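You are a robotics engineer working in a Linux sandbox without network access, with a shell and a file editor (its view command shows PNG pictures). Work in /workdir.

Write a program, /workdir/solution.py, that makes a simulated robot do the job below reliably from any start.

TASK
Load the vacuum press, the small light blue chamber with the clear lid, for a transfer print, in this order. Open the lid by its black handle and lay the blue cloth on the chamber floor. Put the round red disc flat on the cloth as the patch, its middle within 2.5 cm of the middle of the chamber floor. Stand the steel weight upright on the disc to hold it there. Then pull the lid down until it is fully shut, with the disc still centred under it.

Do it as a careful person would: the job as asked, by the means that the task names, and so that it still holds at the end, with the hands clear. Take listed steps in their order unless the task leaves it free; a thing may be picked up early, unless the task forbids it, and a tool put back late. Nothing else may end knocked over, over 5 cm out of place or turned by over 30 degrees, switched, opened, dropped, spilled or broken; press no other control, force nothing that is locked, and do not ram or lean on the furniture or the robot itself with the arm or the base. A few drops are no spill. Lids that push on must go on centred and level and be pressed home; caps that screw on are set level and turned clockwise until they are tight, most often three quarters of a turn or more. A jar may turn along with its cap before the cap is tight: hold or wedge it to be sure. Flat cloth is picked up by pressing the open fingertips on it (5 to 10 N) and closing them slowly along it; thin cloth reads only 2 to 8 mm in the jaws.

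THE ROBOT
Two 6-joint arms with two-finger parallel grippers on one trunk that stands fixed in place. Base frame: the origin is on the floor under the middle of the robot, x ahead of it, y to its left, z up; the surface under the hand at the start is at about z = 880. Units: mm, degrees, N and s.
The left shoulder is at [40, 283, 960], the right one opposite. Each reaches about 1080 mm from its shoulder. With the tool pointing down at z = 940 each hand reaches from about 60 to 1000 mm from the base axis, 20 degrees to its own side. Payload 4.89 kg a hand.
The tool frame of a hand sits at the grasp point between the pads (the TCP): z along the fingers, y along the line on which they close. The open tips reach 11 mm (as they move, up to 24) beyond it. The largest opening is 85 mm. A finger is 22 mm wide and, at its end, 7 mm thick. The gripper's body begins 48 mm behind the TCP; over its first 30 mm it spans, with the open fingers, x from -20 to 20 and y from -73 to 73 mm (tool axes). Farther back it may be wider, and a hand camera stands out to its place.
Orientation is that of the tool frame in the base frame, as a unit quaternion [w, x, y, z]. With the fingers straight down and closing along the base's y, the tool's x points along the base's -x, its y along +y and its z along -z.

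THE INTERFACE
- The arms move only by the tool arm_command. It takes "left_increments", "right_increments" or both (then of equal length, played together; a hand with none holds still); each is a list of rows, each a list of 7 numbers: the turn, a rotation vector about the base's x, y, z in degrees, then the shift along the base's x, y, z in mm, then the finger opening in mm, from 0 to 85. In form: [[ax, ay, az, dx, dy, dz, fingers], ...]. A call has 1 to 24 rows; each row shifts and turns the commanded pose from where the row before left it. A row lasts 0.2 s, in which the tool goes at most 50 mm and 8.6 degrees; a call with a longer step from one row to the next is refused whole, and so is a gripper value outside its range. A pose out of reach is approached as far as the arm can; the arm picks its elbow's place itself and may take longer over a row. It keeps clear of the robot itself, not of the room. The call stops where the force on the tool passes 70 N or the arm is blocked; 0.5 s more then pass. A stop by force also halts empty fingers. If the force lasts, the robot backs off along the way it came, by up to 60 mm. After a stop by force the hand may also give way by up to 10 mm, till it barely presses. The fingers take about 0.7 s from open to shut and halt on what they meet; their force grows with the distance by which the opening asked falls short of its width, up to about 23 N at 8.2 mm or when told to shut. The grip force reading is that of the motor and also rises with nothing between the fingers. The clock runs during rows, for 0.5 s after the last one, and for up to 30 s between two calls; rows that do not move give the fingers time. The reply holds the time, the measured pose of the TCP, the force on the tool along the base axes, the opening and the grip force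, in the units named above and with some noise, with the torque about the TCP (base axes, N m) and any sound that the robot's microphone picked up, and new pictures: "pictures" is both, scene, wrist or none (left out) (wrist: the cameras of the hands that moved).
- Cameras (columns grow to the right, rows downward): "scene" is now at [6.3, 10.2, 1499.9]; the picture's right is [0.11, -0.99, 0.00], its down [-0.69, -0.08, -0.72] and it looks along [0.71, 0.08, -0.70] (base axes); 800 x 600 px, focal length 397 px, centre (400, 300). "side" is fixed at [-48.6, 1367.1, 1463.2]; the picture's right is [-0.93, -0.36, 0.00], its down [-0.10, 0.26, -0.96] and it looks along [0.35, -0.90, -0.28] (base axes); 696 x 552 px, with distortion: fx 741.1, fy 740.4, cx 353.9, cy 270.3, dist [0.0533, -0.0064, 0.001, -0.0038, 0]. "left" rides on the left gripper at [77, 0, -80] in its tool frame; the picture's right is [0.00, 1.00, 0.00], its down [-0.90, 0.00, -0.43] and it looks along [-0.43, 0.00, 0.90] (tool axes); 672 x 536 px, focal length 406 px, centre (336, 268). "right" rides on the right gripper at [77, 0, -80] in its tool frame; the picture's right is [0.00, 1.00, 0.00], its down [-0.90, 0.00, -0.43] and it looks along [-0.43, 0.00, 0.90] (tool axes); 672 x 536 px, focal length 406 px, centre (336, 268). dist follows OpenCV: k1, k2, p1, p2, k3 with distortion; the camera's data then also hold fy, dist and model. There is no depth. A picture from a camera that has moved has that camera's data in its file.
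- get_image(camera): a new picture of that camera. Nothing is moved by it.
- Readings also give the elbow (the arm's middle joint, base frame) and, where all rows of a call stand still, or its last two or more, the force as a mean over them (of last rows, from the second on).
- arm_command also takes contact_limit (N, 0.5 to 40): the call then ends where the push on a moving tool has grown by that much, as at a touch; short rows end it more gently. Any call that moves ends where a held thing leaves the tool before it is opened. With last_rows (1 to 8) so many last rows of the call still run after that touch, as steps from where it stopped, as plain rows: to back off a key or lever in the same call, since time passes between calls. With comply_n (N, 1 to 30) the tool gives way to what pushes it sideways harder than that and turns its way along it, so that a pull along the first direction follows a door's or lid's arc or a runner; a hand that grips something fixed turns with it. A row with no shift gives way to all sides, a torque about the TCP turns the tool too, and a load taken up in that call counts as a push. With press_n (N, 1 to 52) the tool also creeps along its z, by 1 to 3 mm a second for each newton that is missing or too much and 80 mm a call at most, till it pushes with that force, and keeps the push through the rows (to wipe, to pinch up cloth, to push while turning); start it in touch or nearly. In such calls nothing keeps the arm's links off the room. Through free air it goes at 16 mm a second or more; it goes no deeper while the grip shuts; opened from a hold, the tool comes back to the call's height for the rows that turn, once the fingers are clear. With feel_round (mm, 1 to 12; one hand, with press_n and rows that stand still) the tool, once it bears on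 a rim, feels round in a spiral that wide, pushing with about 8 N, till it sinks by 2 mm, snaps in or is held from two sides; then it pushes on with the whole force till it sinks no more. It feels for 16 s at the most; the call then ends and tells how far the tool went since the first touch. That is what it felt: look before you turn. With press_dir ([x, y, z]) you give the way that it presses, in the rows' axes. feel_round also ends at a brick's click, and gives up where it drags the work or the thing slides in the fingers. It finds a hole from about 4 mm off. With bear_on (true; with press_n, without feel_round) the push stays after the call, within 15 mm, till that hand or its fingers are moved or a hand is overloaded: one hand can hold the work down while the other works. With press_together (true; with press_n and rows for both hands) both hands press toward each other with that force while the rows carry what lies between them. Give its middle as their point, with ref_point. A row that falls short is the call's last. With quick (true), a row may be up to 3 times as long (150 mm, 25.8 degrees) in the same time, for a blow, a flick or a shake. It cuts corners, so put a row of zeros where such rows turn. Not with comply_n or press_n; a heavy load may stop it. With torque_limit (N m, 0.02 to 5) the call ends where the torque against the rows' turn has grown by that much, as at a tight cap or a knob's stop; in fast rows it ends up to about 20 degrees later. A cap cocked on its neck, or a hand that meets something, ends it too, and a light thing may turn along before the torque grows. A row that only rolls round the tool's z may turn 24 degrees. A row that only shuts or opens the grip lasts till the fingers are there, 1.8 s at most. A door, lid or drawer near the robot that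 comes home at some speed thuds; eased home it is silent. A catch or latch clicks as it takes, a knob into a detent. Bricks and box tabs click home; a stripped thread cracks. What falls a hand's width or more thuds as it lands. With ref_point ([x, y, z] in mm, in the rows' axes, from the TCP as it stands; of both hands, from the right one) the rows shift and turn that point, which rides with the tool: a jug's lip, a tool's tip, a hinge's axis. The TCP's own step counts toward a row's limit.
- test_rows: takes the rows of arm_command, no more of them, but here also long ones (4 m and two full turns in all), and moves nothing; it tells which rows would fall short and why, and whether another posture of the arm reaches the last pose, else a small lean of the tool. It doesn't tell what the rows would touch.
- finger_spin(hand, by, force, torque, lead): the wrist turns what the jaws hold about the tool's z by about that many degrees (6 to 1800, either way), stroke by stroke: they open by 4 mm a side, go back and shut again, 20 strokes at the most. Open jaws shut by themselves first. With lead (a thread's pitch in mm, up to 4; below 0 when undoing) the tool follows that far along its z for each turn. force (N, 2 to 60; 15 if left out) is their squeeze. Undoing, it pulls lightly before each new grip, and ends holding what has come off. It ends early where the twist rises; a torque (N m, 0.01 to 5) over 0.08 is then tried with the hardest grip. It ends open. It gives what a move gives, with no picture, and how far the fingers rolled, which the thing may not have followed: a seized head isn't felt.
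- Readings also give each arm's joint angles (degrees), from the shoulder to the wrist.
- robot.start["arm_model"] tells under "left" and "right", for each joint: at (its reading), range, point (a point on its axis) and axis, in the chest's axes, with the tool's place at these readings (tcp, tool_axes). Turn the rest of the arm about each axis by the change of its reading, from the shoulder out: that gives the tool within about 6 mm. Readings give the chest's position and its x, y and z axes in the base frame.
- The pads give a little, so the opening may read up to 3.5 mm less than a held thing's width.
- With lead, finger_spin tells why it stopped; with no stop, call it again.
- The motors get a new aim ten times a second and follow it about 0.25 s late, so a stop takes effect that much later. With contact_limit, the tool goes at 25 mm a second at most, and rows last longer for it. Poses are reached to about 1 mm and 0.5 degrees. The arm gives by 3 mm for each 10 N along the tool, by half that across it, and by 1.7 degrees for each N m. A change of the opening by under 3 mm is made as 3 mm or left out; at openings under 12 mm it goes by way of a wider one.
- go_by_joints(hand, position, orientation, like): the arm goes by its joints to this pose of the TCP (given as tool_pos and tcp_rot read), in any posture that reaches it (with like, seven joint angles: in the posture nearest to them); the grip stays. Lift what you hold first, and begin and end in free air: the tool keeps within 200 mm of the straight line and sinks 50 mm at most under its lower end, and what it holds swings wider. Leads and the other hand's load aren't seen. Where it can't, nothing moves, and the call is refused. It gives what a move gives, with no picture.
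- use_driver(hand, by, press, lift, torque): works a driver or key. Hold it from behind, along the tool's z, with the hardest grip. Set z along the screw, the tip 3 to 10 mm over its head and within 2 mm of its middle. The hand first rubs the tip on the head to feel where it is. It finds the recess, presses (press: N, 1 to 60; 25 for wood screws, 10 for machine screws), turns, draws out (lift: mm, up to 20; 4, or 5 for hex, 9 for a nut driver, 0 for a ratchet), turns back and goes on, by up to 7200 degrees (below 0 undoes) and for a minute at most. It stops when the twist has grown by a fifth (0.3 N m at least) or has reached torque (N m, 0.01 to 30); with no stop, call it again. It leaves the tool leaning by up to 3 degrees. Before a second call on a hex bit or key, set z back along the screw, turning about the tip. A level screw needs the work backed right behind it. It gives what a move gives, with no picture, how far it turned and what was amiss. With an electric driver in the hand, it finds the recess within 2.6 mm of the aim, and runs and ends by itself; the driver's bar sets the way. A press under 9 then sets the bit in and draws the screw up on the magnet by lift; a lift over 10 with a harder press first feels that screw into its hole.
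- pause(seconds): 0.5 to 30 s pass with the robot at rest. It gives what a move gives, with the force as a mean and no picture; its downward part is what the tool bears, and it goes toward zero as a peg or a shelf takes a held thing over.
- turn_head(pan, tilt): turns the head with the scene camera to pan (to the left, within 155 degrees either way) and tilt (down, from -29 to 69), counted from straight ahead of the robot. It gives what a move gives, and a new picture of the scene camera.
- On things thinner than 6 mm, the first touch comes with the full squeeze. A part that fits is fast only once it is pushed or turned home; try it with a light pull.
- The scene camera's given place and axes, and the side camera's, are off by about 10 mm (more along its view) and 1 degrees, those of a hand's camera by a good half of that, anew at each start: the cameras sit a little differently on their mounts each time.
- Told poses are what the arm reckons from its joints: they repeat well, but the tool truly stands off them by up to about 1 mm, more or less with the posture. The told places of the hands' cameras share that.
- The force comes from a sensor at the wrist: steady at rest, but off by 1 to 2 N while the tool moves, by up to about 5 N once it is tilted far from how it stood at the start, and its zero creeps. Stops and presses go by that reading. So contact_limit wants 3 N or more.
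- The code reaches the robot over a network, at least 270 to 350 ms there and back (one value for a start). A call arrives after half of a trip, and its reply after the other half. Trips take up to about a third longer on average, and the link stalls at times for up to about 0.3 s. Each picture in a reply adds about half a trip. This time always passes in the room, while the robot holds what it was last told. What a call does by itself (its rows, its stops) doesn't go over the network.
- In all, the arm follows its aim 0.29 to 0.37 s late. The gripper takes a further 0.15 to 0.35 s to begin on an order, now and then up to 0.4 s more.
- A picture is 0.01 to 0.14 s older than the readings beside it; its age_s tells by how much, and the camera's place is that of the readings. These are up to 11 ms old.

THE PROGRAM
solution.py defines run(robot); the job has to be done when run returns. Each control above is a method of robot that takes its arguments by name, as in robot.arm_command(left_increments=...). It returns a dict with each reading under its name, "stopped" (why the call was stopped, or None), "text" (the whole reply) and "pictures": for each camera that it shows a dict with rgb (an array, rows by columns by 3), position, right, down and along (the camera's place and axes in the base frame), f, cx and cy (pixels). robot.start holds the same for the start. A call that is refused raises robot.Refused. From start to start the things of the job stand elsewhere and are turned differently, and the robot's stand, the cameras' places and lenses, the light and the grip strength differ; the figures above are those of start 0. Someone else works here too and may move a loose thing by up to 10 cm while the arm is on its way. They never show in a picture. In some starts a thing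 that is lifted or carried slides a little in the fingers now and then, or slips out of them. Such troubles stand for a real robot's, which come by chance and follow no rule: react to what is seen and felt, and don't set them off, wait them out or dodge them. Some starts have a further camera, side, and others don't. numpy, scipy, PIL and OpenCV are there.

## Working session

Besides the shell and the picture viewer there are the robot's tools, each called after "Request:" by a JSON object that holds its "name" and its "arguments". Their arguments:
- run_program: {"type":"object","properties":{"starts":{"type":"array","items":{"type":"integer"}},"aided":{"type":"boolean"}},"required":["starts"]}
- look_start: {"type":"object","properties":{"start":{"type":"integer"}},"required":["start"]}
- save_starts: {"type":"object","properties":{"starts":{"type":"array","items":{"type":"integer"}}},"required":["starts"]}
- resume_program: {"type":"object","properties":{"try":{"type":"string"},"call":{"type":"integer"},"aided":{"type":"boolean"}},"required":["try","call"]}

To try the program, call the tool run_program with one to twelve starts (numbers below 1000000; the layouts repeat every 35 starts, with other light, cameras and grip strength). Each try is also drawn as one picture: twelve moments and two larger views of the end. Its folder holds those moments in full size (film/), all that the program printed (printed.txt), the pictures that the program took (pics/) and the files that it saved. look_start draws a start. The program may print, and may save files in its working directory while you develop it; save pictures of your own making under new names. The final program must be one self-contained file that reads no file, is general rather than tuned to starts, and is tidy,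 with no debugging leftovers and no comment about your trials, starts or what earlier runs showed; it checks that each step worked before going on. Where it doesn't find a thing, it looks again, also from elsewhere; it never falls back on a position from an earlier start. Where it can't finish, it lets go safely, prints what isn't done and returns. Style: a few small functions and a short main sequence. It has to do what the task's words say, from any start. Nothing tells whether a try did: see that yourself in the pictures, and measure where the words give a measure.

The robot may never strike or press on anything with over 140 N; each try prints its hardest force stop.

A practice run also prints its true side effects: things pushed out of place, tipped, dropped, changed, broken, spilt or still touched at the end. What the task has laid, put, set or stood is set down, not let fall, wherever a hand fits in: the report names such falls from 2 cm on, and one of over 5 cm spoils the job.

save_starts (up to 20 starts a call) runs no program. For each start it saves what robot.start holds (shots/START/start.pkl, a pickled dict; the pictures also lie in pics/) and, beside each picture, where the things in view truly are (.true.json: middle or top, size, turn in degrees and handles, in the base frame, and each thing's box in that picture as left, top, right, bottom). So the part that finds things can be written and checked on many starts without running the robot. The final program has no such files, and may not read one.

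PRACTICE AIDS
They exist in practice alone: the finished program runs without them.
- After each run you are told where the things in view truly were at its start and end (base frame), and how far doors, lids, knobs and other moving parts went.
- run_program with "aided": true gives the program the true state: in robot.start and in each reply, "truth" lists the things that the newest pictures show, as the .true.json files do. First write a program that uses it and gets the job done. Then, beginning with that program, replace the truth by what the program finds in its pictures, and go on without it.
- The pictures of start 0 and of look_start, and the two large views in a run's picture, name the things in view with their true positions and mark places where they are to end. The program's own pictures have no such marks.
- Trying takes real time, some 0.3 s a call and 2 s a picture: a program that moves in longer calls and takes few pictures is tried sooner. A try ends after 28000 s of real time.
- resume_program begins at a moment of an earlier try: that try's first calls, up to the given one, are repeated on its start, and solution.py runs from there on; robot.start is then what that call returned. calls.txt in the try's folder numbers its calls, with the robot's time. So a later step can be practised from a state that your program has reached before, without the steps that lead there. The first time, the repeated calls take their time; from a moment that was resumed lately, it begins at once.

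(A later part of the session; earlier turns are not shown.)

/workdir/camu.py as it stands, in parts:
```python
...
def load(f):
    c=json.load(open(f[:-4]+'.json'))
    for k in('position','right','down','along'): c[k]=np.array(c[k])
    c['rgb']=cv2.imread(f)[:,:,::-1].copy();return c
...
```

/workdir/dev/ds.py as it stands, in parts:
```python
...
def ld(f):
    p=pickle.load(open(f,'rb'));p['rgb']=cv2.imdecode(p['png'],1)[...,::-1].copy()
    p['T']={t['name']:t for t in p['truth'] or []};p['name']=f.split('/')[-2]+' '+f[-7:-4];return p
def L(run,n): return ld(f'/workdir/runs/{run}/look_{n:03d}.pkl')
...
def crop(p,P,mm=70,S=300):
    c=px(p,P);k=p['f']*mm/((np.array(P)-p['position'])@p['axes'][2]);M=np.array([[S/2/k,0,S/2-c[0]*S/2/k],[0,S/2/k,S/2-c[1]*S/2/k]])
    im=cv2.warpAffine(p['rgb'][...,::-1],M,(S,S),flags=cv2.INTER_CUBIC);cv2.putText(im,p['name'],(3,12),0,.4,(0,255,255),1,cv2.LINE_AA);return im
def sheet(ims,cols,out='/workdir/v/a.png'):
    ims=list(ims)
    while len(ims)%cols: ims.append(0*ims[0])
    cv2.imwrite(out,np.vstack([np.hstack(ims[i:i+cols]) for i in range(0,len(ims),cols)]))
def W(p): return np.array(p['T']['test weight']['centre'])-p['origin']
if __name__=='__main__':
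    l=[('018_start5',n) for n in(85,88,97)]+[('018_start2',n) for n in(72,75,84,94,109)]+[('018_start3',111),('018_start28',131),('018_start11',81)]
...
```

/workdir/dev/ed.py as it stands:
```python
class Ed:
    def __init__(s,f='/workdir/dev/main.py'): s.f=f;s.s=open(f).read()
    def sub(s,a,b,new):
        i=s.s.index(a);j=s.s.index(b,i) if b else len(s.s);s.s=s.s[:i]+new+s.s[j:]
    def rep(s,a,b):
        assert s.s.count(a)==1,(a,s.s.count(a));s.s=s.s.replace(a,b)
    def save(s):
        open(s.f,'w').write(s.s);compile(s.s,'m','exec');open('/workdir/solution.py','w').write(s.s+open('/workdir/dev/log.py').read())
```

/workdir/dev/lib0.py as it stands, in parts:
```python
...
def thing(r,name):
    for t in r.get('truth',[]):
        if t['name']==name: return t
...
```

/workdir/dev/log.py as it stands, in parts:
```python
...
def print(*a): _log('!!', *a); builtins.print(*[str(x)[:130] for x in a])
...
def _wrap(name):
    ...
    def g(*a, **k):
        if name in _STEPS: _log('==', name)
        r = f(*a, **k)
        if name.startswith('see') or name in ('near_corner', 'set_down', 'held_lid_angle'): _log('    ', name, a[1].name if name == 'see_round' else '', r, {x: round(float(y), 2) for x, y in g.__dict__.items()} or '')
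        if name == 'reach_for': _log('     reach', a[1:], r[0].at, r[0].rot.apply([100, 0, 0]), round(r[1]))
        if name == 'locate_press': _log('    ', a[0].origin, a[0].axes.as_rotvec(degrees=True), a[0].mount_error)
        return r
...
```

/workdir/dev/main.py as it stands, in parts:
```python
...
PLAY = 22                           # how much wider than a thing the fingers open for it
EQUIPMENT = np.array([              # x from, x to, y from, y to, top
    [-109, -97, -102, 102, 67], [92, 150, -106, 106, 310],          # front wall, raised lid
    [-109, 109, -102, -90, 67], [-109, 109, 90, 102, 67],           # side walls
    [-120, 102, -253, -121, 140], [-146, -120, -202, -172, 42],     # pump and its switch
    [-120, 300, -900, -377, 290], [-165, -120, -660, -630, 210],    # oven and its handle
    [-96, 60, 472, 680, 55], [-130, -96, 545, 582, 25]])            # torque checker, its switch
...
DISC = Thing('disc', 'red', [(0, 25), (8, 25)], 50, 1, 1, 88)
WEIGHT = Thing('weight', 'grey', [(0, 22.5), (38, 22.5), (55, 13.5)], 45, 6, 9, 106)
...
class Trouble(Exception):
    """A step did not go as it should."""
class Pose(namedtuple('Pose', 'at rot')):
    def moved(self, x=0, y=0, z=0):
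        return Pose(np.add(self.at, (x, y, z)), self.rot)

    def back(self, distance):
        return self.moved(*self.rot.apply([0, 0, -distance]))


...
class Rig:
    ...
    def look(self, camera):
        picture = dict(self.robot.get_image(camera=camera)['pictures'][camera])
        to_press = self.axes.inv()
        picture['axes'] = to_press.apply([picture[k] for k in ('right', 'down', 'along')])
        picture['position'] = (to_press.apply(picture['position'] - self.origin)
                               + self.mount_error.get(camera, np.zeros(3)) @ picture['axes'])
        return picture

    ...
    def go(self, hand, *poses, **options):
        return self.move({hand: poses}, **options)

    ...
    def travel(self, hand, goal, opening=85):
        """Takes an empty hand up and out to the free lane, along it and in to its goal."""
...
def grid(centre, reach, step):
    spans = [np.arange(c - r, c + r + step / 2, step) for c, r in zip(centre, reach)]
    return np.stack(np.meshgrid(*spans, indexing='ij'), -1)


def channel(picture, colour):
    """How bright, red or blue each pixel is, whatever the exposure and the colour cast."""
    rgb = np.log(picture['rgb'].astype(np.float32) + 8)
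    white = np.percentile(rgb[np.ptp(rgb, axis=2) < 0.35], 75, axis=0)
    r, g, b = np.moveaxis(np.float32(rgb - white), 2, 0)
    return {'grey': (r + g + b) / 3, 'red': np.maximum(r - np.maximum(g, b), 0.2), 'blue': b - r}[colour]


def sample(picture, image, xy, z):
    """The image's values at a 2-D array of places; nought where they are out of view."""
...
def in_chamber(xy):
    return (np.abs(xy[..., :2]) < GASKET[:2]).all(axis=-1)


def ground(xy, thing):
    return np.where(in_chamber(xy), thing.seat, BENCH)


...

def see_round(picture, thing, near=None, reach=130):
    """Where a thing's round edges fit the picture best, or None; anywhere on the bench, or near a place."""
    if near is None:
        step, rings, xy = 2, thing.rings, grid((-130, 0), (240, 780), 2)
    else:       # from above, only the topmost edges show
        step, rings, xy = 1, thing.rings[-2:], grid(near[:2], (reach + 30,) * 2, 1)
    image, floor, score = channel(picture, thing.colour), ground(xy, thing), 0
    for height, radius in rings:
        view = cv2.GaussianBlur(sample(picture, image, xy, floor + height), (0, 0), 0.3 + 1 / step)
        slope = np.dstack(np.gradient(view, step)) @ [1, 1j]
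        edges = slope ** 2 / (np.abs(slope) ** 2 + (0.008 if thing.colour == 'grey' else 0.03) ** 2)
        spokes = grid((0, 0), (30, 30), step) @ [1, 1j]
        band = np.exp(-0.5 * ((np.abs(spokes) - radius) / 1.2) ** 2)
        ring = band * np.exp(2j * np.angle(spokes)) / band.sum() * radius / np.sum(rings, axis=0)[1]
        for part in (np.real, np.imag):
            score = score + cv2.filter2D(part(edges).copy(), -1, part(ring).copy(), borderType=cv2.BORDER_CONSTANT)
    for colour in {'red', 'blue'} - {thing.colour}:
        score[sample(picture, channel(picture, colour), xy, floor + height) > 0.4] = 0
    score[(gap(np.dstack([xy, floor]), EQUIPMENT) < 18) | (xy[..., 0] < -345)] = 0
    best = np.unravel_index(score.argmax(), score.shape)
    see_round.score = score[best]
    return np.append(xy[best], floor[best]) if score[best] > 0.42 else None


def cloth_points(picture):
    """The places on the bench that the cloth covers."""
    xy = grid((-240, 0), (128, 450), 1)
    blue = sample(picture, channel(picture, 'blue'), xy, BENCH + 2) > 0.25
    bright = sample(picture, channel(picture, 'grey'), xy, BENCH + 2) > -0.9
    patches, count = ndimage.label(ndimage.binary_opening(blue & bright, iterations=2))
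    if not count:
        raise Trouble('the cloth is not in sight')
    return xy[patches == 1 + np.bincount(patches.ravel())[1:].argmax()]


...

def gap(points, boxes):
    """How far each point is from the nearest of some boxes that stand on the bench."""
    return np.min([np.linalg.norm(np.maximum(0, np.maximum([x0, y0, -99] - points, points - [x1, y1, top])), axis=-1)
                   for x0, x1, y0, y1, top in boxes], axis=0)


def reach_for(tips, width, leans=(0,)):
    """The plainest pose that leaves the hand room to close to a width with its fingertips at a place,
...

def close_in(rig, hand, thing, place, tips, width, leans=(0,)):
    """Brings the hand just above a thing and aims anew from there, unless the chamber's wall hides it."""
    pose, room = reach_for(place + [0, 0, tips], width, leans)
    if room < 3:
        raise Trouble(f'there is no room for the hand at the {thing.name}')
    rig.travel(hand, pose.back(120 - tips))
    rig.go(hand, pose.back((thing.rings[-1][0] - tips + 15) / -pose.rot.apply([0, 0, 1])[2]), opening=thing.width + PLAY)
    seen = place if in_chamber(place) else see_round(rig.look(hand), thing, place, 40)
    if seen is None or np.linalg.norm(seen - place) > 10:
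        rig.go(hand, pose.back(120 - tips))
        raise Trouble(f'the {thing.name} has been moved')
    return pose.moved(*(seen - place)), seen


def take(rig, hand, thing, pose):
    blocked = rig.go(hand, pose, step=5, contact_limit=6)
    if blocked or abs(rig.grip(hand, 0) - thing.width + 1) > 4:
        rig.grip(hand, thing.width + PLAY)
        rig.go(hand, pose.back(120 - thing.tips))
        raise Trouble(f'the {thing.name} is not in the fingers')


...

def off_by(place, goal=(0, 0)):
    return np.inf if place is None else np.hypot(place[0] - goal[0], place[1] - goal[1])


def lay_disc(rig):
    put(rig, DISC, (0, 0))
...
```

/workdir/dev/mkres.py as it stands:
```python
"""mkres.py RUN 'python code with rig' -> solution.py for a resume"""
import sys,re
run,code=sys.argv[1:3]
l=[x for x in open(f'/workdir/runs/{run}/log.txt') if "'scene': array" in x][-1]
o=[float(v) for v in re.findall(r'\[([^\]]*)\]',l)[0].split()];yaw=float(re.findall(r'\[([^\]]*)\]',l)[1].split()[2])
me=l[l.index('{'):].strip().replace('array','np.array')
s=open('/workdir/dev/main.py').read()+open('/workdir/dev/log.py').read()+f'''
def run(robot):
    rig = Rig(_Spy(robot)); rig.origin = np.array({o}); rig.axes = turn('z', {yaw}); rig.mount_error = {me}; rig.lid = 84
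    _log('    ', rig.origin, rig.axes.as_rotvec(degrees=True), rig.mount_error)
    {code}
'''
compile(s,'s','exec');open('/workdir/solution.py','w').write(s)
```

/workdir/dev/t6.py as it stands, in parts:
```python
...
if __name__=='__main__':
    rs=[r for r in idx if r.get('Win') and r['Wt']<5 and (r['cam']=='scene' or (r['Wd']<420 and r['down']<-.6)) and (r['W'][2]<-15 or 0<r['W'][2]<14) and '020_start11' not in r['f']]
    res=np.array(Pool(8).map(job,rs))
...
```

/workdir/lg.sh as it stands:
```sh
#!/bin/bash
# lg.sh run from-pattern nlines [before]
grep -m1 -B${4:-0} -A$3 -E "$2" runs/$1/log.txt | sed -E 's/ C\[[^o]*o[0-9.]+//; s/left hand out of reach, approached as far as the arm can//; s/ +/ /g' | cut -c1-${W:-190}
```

```bash
cd /workdir/dev && cat > e1.py <<'EOF'
from ed import Ed
e=Ed()
e.sub("def see_round(","def cloth_points(",'''def sharp_edges(view, step, faint):
    """Each edge as a complex number of size 1 and twice its angle; soft shadows are left out."""
    view = cv2.GaussianBlur(view, (0, 0), 0.3 + 1 / step) - cv2.GaussianBlur(view, (0, 0), 6 * step ** 2)
    slope = np.dstack(np.gradient(view, step)) @ [1, 1j]
    return slope ** 2 / (np.abs(slope) ** 2 + faint ** 2)


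def see_round(picture, thing, near=None):
    """Where a thing's round edges fit the picture best, or None; anywhere on the bench, or near a place."""
    centre, reach, step = ((-130, 0), (240, 780), 2) if near is None else (near[:2], (160, 160), 1)
    xy, spokes = grid(centre, reach, step), grid((0, 0), (30, 30), step)
    image, floor, score, length = channel(picture, thing.colour), ground(xy, thing), 0, 0
    for height, radius in thing.rings:
        edges = sharp_edges(sample(picture, image, xy, floor + height), step, 0.008 if thing.colour == 'grey' else 0.03)
        band = np.exp(-0.5 * ((np.linalg.norm(spokes, axis=2) - radius) / 1.2) ** 2)
        if height == 0:     # only the near half of the lowest edge shows
            band *= spokes @ (picture['position'][:2] - centre) > 0
        ring = band * np.exp(2j * np.angle(spokes @ [1, 1j]))
        length += band.sum()
        for part in (np.real, np.imag):
            score = score + cv2.filter2D(part(edges).copy(), -1, part(ring).copy(), borderType=cv2.BORDER_CONSTANT)
    for colour in {'red', 'blue'} - {thing.colour}:
        score[sample(picture, channel(picture, colour), xy, floor + height) > 0.4] = 0
    score[(gap(np.dstack([xy, floor]), EQUIPMENT) < 18) | (xy[..., 0] < -345)] = 0
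    best = np.unravel_index(score.argmax(), score.shape)
    see_round.score = score[best] / length; see_round.map = xy, score / length
    return np.append(xy[best], floor[best]) if score[best] / length > 0.42 else None


''')
e.sub("def close_in(","def take(",'''def close_in(rig, hand, thing, place, tips, width, leans=(0,)):
    """Brings the hand just above a thing and aims anew from there, unless the chamber's wall hides it.
    Gives the pose to close the fingers in, and the thing's place."""
    for _ in range(3):
        pose, room = reach_for(place + [0, 0, tips], width, leans)
        if room < 3:
            raise Trouble(f'there is no room for the hand at the {thing.name}')
        rig.travel(hand, pose.back(120 - tips))
        above = (thing.rings[-1][0] - tips + 15) / -pose.rot.apply([0, 0, 1])[2]
        rig.go(hand, pose.back(above), opening=thing.width + PLAY)
        seen = place if in_chamber(place) else see_round(rig.look(hand), thing, place)
        if off_by(seen, place) < 10:
            return pose.moved(*(seen - place)), seen
        rig.go(hand, pose.back(120 - tips))
        if off_by(seen, place) > 25:
            break
        place = seen
    raise Trouble(f'the {thing.name} has been moved')


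''')
e.rep("""def off_by(place, goal=(0, 0)):
    return np.inf if place is None else np.hypot(place[0] - goal[0], place[1] - goal[1])


""","")
e.rep("def gap(points, boxes):","""def off_by(place, goal=(0, 0)):
    return np.inf if place is None else np.hypot(place[0] - goal[0], place[1] - goal[1])


def gap(points, boxes):""")
e.save()
EOF
python e1.py && sed -i "s/{x: round(float(y), 2) for x, y in g.__dict__.items()}/{x: round(float(y), 2) for x, y in g.__dict__.items() if x != 'map'}/" log.py && cat > t7.py <<'EOF'
from ds import *
from multiprocessing import Pool
cv2.setNumThreads(1)
idx=pickle.load(open('idx.pkl','rb'))
def job(a):
    r,k=a;p=ld(r['f']);near=None if r['cam']=='scene' or r[k+'d']>330 else r[k]+[4,-3,0]
    see_round(p,WEIGHT if k=='W' else DISC,near);xy,s=see_round.map
    d=np.linalg.norm(xy-r[k][:2],axis=2);lim=7 if near is not None else 16
    return s[d<=lim].max(),s[d>lim].max(),s[d>35].max(),d[np.unravel_index(s.argmax(),s.shape)]
if __name__=='__main__':
    rs=[(r,k) for k in 'WD' for r in idx if r.get(k+'in') and (r[k+'t']<5 or r[k+'t']>170) and (r['cam']=='scene' or (r[k+'d']<420 and r['down']<-.6)) and (r[k][2]<-15 or -2<r[k][2]<14) and '020_start11' not in r['f'] and not (k=='D' and r['W'][2]>0) and not (r['cam']=='scene' and r[k][2]>-5)]
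    res=np.array(Pool(2).map(job,rs))
    kind=np.array([k+r['cam'][0].replace('r','l')+('' if r['cam']=='scene' else 'far' if r[k+'d']>330 else 'mid' if r[k+'d']>200 else 'near')+('C' if r[k][2]>-5 else '') for r,k in rs])
    for k in np.unique(kind):
        x=res[kind==k];m=x[:,0]-x[:,1]
        print(k,len(x),'true',np.percentile(x[:,0],[0,10,50]).round(2).tolist(),'margin',np.percentile(m,[0,10,50]).round(2).tolist(),'false',np.percentile(x[:,2],[50,90,100]).round(2).tolist(),'wrong',int((m<0).sum()),'err',np.percentile(x[x[:,0]>.42,3],[50,100]) if (x[:,0]>.42).any() else '')
    for (r,k),x,kk in zip(rs,res,kind):
        if 'far' not in kk and kk[1]=='l' and (x[0]<.47 or x[2]>.38): print(kk,r['f'][14:],r[k],x.round(2).tolist())
EOF
time python t7.py
```

```text
Dlfar 2 true [0.71, 0.71, 0.72] margin [0.61, 0.62, 0.62] false [0.09, 0.09, 0.09] wrong 0 err [3.4 4.2]
DlfarC 9 true [0.0, 0.0, 0.65] margin [-0.15, -0.15, 0.32] false [0.15, 0.15, 0.15] wrong 3 err [6.9 6.9]
Dlmid 41 true [0.23, 0.72, 0.8] margin [0.04, 0.14, 0.29] false [0.08, 0.09, 0.18] wrong 0 err [2. 4.]
DlmidC 54 true [0.02, 0.79, 0.82] margin [-0.07, 0.14, 0.18] false [0.08, 0.09, 0.09] wrong 1 err [1.  4.1]
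Dlnear 30 true [0.65, 0.8, 0.86] margin [0.04, 0.08, 0.13] false [0.12, 0.12, 0.13] wrong 0 err [2.2 5.8]
DlnearC 6 true [0.19, 0.19, 0.2] margin [0.0, 0.0, 0.0] false [0.12, 0.12, 0.12] wrong 0 err 
Ds 38 true [0.76, 0.79, 0.84] margin [0.26, 0.42, 0.47] false [0.36, 0.38, 0.4] wrong 0 err [ 4.1 10.3]
Wlfar 1 true [0.39, 0.39, 0.39] margin [0.08, 0.08, 0.08] false [0.31, 0.31, 0.31] wrong 0 err 
WlfarC 28 true [0.43, 0.45, 0.5] margin [0.04, 0.05, 0.09] false [0.4, 0.42, 0.44] wrong 0 err [2.  7.9]
Wlmid 55 true [0.39, 0.61, 0.67] margin [0.03, 0.08, 0.14] false [0.29, 0.32, 0.34] wrong 0 err [1.  4.5]
WlmidC 44 true [0.49, 0.64, 0.7] margin [0.04, 0.1, 0.14] false [0.25, 0.33, 0.36] wrong 0 err [1.4 4. ]
Wlnear 23 true [0.57, 0.59, 0.65] margin [0.07, 0.12, 0.19] false [0.26, 0.28, 0.3] wrong 0 err [1.4 3.2]
Ws 94 true [0.18, 0.58, 0.69] margin [-0.22, 0.18, 0.31] false [0.33, 0.4, 0.43] wrong 4 err [ 4.5 16.4]
Wlmid 021_start11/look_014.pkl [-15.1 405.4 -20. ] [0.39, 0.29, 0.29, 4.12]
DlmidC 018_start29/look_075.pkl [0.1 1.1 1. ] [0.02, 0.09, 0.09, 81.12]
Dlmid 020_start6/look_030.pkl [-189.4 -152.2  -20. ] [0.23, 0.2, 0.09, 1.0]
DlnearC 020_start8/look_082.pkl [-62.1  -9.7   1. ] [0.2, 0.19, 0.12, 1.41]
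DlnearC 020_start8/look_096.pkl [-62.1  -9.7   1. ] [0.2, 0.19, 0.12, 1.41]
DlnearC 020_start8/look_110.pkl [-62.1  -9.7   1. ] [0.2, 0.19, 0.12, 1.41]
DlnearC 020_start8/look_124.pkl [-62.1  -9.7   1. ] [0.19, 0.19, 0.12, 1.0]
DlnearC 020_start8/look_138.pkl [-62.1  -9.7   1. ] [0.2, 0.19, 0.12, 1.41]
DlnearC 020_start8/look_152.pkl [-62.1  -9.7   1. ] [0.2, 0.19, 0.12, 1.41]
real	0m49.548s
user	1m34.888s
sys	0m1.871s
```

```bash
cd /workdir/dev && cat > e1.py <<'EOF'
from ed import Ed
e=Ed()
e.rep("centre, reach, step = ((-130, 0), (240, 780), 2) if near is None else (near[:2], (160, 160), 1)","centre, reach, step, enough = ((-130, 0), (240, 660), 2, 0.44) if near is None else (near[:2], (160, 160), 1, 0.38)")
e.rep("score[best] / length > 0.42","score[best] / length > enough")
e.save()
EOF
python e1.py && python mkres.py 020_start8 'attempt(rig, lay_disc, 3); attempt(rig, stand_weight, 3); attempt(rig, shut_lid, 2); check_stack(rig); let_go(rig)'
```

```text
(no output)
```

Request:
{"name": "resume_program", "arguments": {"try": "020_start8", "call": 70, "aided": true}}

```text
start 8: the program ran to its end; ended at 334 s after 68 calls; force stops 0; side effects: disc raw tipped; picture: runs/022_start8/film.png
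truly, at the start (base frame, mm): vacuum chamber lid middle [566.0, 158.0, 975.0], turned to -0.0 degrees (shut 0.0, open 100.0); lens cloth middle [337.0, 162.0, 881.0], its own corners [[444.0, 66.0, 884.0], [436.0, 263.0, 881.0], [237.0, 255.0, 881.0], [246.0, 59.0, 882.0]], 100% lying open; vacuum chamber floor top [568.0, 158.0, 900.0], turned -90.0 degrees; metal disc middle [298.0, -174.0, 884.0], turned 104.0 degrees; test weight middle [255.0, 558.0, 908.0], turned -85.0 degrees; vent valve middle [568.0, -30.0, 1072.0], turned to 0.0 degrees (shut 0.0, open 90.0); curing oven door middle [462.0, -370.0, 1032.0], turned to 0.0 degrees (shut 0.0, open 115.0); vacuum pump switch middle [437.0, -30.0, 925.0], turned to 0.0 degrees (shut 0.0, open 90.0)
truly, at the end (base frame, mm): vacuum chamber lid middle [566.0, 158.0, 975.0], turned to -0.0 degrees (shut 0.0, open 100.0); lens cloth middle [593.0, 149.0, 905.0], its own corners [[494.0, 69.0, 903.0], [507.0, 247.0, 902.0], [632.0, 242.0, 903.0], [617.0, 69.0, 935.0]], 71% lying open; vacuum chamber floor top [568.0, 158.0, 900.0], turned -90.0 degrees; metal disc middle [567.0, 158.0, 904.0], turned 64.0 degrees; test weight middle [568.0, 158.0, 936.0], turned -85.0 degrees; curing oven door middle [462.0, -370.0, 1032.0], turned to 0.0 degrees (shut 0.0, open 115.0); vent valve middle [568.0, -30.0, 1072.0], turned to 0.0 degrees (shut 0.0, open 90.0); oven temperature dial middle [437.0, -570.0, 1050.0], turned to 0.0 degrees (shut 0.0, open 120.0); torque arm middle [518.0, 599.0, 986.0], turned to -0.0 degrees (shut 0.0, open 25.0); vacuum pump switch middle [437.0, -30.0, 925.0], turned to 0.0 degrees (shut 0.0, open 90.0)
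truly, parts that move: vacuum chamber lid turns from 0 (shut) to 100 (open) degrees: -0 at the start, -0 to 83.1 on the way, -0 at the end; vent valve turns from 0 (shut) to 90 (open) degrees: 0 at the start, 0 to 0 on the way, 0 at the end; curing oven door turns from 0 (shut) to 115 (open) degrees: 0 at the start, 0 to 0 on the way, 0 at the end; vacuum pump switch turns from 0 (shut) to 90 (open) degrees: 0 at the start, 0 to 0 on the way, 0 at the end; torque arm turns from 0 (shut) to 25 (open) degrees: -0 at the start, -0 to -0 on the way, -0 at the end; torque checker zero button slides from 0 (shut) to 4 (open) mm: -0 at the start, -0 to -0 on the way, -0 at the end; torque checker power switch turns from 0 (shut) to 90 (open) degrees: -0 at the start, -0 to -0 on the way, -0 at the end; resin drawer slides from 0 (shut) to 382 (open) mm: 0 at the start, 0 to 0 on the way, 0 at the end
lay_disc: stopped in row 4 (left hand): the held thing left the tool; the commanded pose is now the measured one
```

```bash
cd /workdir && ./lg.sh 022_start8 'held thing left' 14 8 | grep -v reach; cd dev; ls ../runs/022_start8/*.pkl | head -12 | tr '\n' ' '; python - <<'EOF'
from ds import *
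ims=[]
for r,n,P in (('020_start8',64,(-264,-416,-14)),('020_start8',78,(-62,-10,6)),('020_start8',82,(-62,-10,6)),('020_start8',61,(-264,-416,-14))):
    try: ims.append(crop(L(r,n),np.array(P,float),40,400))
    except Exception as e: print(e)
sheet(ims,4)
EOF
```

```text
 see_round disc [-62. -10. 1.] {'score': 0.85}
 #9 img left 
 see_round disc [-62. -10. 1.] {'score': 0.75}
 #10 t195 l n12 [-61.6 -10.3 143. ] F[-0.6 1. 0.3] w85.1/0.0 J[ 17 3 101 105 90 16] 
 #11 t197 l n3 [-62.1 -10.2 44.5] F[0.3 1. 0.7] w72.4/0.1 J[ 17 9 111 119 90 17] 
 #12 t198 l n5 [-61.8 -10.3 23.1] F[-0.4 0.2 0.7] w72.4/0.0 J[ 16 10 113 123 90 16] conta=6 
 #13 t201 l n1 [-61.9 -10.3 23. ] F[-0.3 0.4 0.9] w49.5/25.4 J[ 16 10 113 123 90 16] 
 #14 t202 l n4 [-6.9 -0.7 58.3] F[-0.3 -0.2 -0.1] w29.9/1.8 J[ 14 14 103 116 90 14] stopped in row 4 (left hand): the held thing left the tool; the commanded pose is now the measured o 
!! lay_disc: stopped in row 4 (left hand): the held thing left the tool; the commanded pose is now the measured one
== let_go
 #15 t203 l n1 [-6.7 -0.8 58.5] F[-0.6 0.1 -0.3] w0.0/17.4 J[ 14 14 103 116 90 14] 
 #16 t208 l n20 [-230. 218.8 400. ] F[-0.2 -0.1 0.2] w85.1/0.1 J[-20 -26 86 59 90 -20] 
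== lay_disc
 #18 img scene D[-56.1 -7.7 5. ] t180
 see_round disc None {'score': 0.22}
 #20 img scene 
 see_round disc None {'score': 0.21}
 #22 img scene 
 see_round disc None {'score': 0.21}
 #23 t220 l n16 [-40.8 0.5 179.9] F[-0.9 0.7 -0.1] w85.1/0.1 J[15 4 95 99 90 15] 
 #24 img left 
 see_round disc [-56. -8. 1.] {'score': 0.87}
../runs/022_start8/look_002.pkl ../runs/022_start8/look_004.pkl ../runs/022_start8/look_006.pkl ../runs/022_start8/look_008.pkl ../runs/022_start8/look_009.pkl ../runs/022_start8/look_018.pkl ../runs/022_start8/look_020.pkl ../runs/022_start8/look_022.pkl ../runs/022_start8/look_024.pkl ../runs/022_start8/look_025.pkl ../runs/022_start8/look_035.pkl ../runs/022_start8/look_038.pkl 
```

View /workdir/v/a.png

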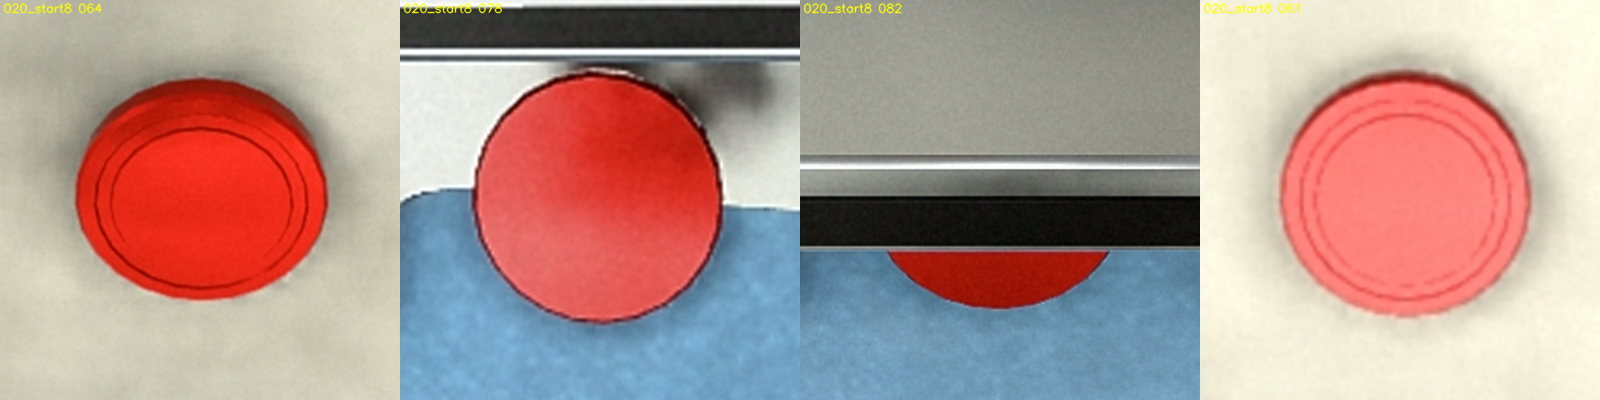

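```bash
cd /workdir && python - <<'EOF'
import glob,re
for f in sorted(glob.glob('runs/01[6-9]*/log.txt')+glob.glob('runs/02*/log.txt')):
    L=open(f).read().split('\n')
    for i,l in enumerate(L):
        if l.startswith('  #') and 'held thing left' in l:
            nxt=next((re.findall(r' [DW]\[[^\]]*\] t\d+',x) for x in L[i:i+14] if 'img' in x and re.search(r' [DW]\[',x)),'')
            g=next(x for x in L[i::-1] if re.search(r' n1 ',x))
            print(f[5:-8],re.sub(' +',' ',g)[:42],'|',re.sub(' +',' ',l).split('F[')[0],re.search(r'w[\d.]+',l)[0],re.search(r'row \d+',l)[0],re.sub(' +',' ',str(nxt)))
EOF
```

```text
018_start28  #58 t166 r n1 [-207.4 -435.8 2.4] F[-0.7  |  #59 t169 r n24 [-215.2 -209.2 26.6]  w26.0 row 10 [' D[-215.1 -308.1 -16. ] t0']
018_start28  #79 t206 r n1 [-284.5 -328.7 2.5] F[-0.2  |  #80 t208 r n24 [-271.9 -266. 27.2]  w24.4 row 5 [' D[-285.1 -329.2 -16. ] t0']
018_start28  #91 t228 r n1 [-283.8 -326.2 2.8] F[-0.3  |  #92 t233 r n24 [-92.5 0.9 110.8]  w22.4 row 21 [' D[-143.2 1.9 -16. ] t0']
020_start19  #86 t216 l n1 [-238. 331.7 7.2] F[0.6 0.2 |  #87 t219 l n24 [-227.1 119.9 43.3]  w26.0 row 10 [' W[-228.7 120.9 8. ] t0']
020_start25  #74 t200 l n1 [-204.5 477.1 7.5] F[ 0.1 - |  #76 t206 l n14 [-196.9 -0.6 80.3]  w14.0 row 5 [' W[-220.4 6.1 8. ] t0']
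020_start6  #86 t222 l n1 [-237.2 300.8 6.9] F[ 0.3 0 |  #87 t225 l n23 [-229.7 162.5 43.2]  w26.0 row 8 [' W[-230.9 163.9 8. ] t0']
020_start8  #66 t166 r n1 [-263.4 -415.8 2. ] F[0.2 0 |  #68 t172 r n12 [-25.4 0.5 110.2]  w18.0 row 10 [' D[-62.1 -9.7 5. ] t177']
022_start8  #13 t201 l n1 [-61.9 -10.3 23. ] F[-0.3 0 |  #14 t202 l n4 [-6.9 -0.7 58.3]  w29.9 row 4 [' D[-56.1 -7.7 5. ] t180']
```

```bash
cd /workdir/dev && python -c "
from ed import Ed
e=Ed();e.save()"
```

```text
(no output)
```

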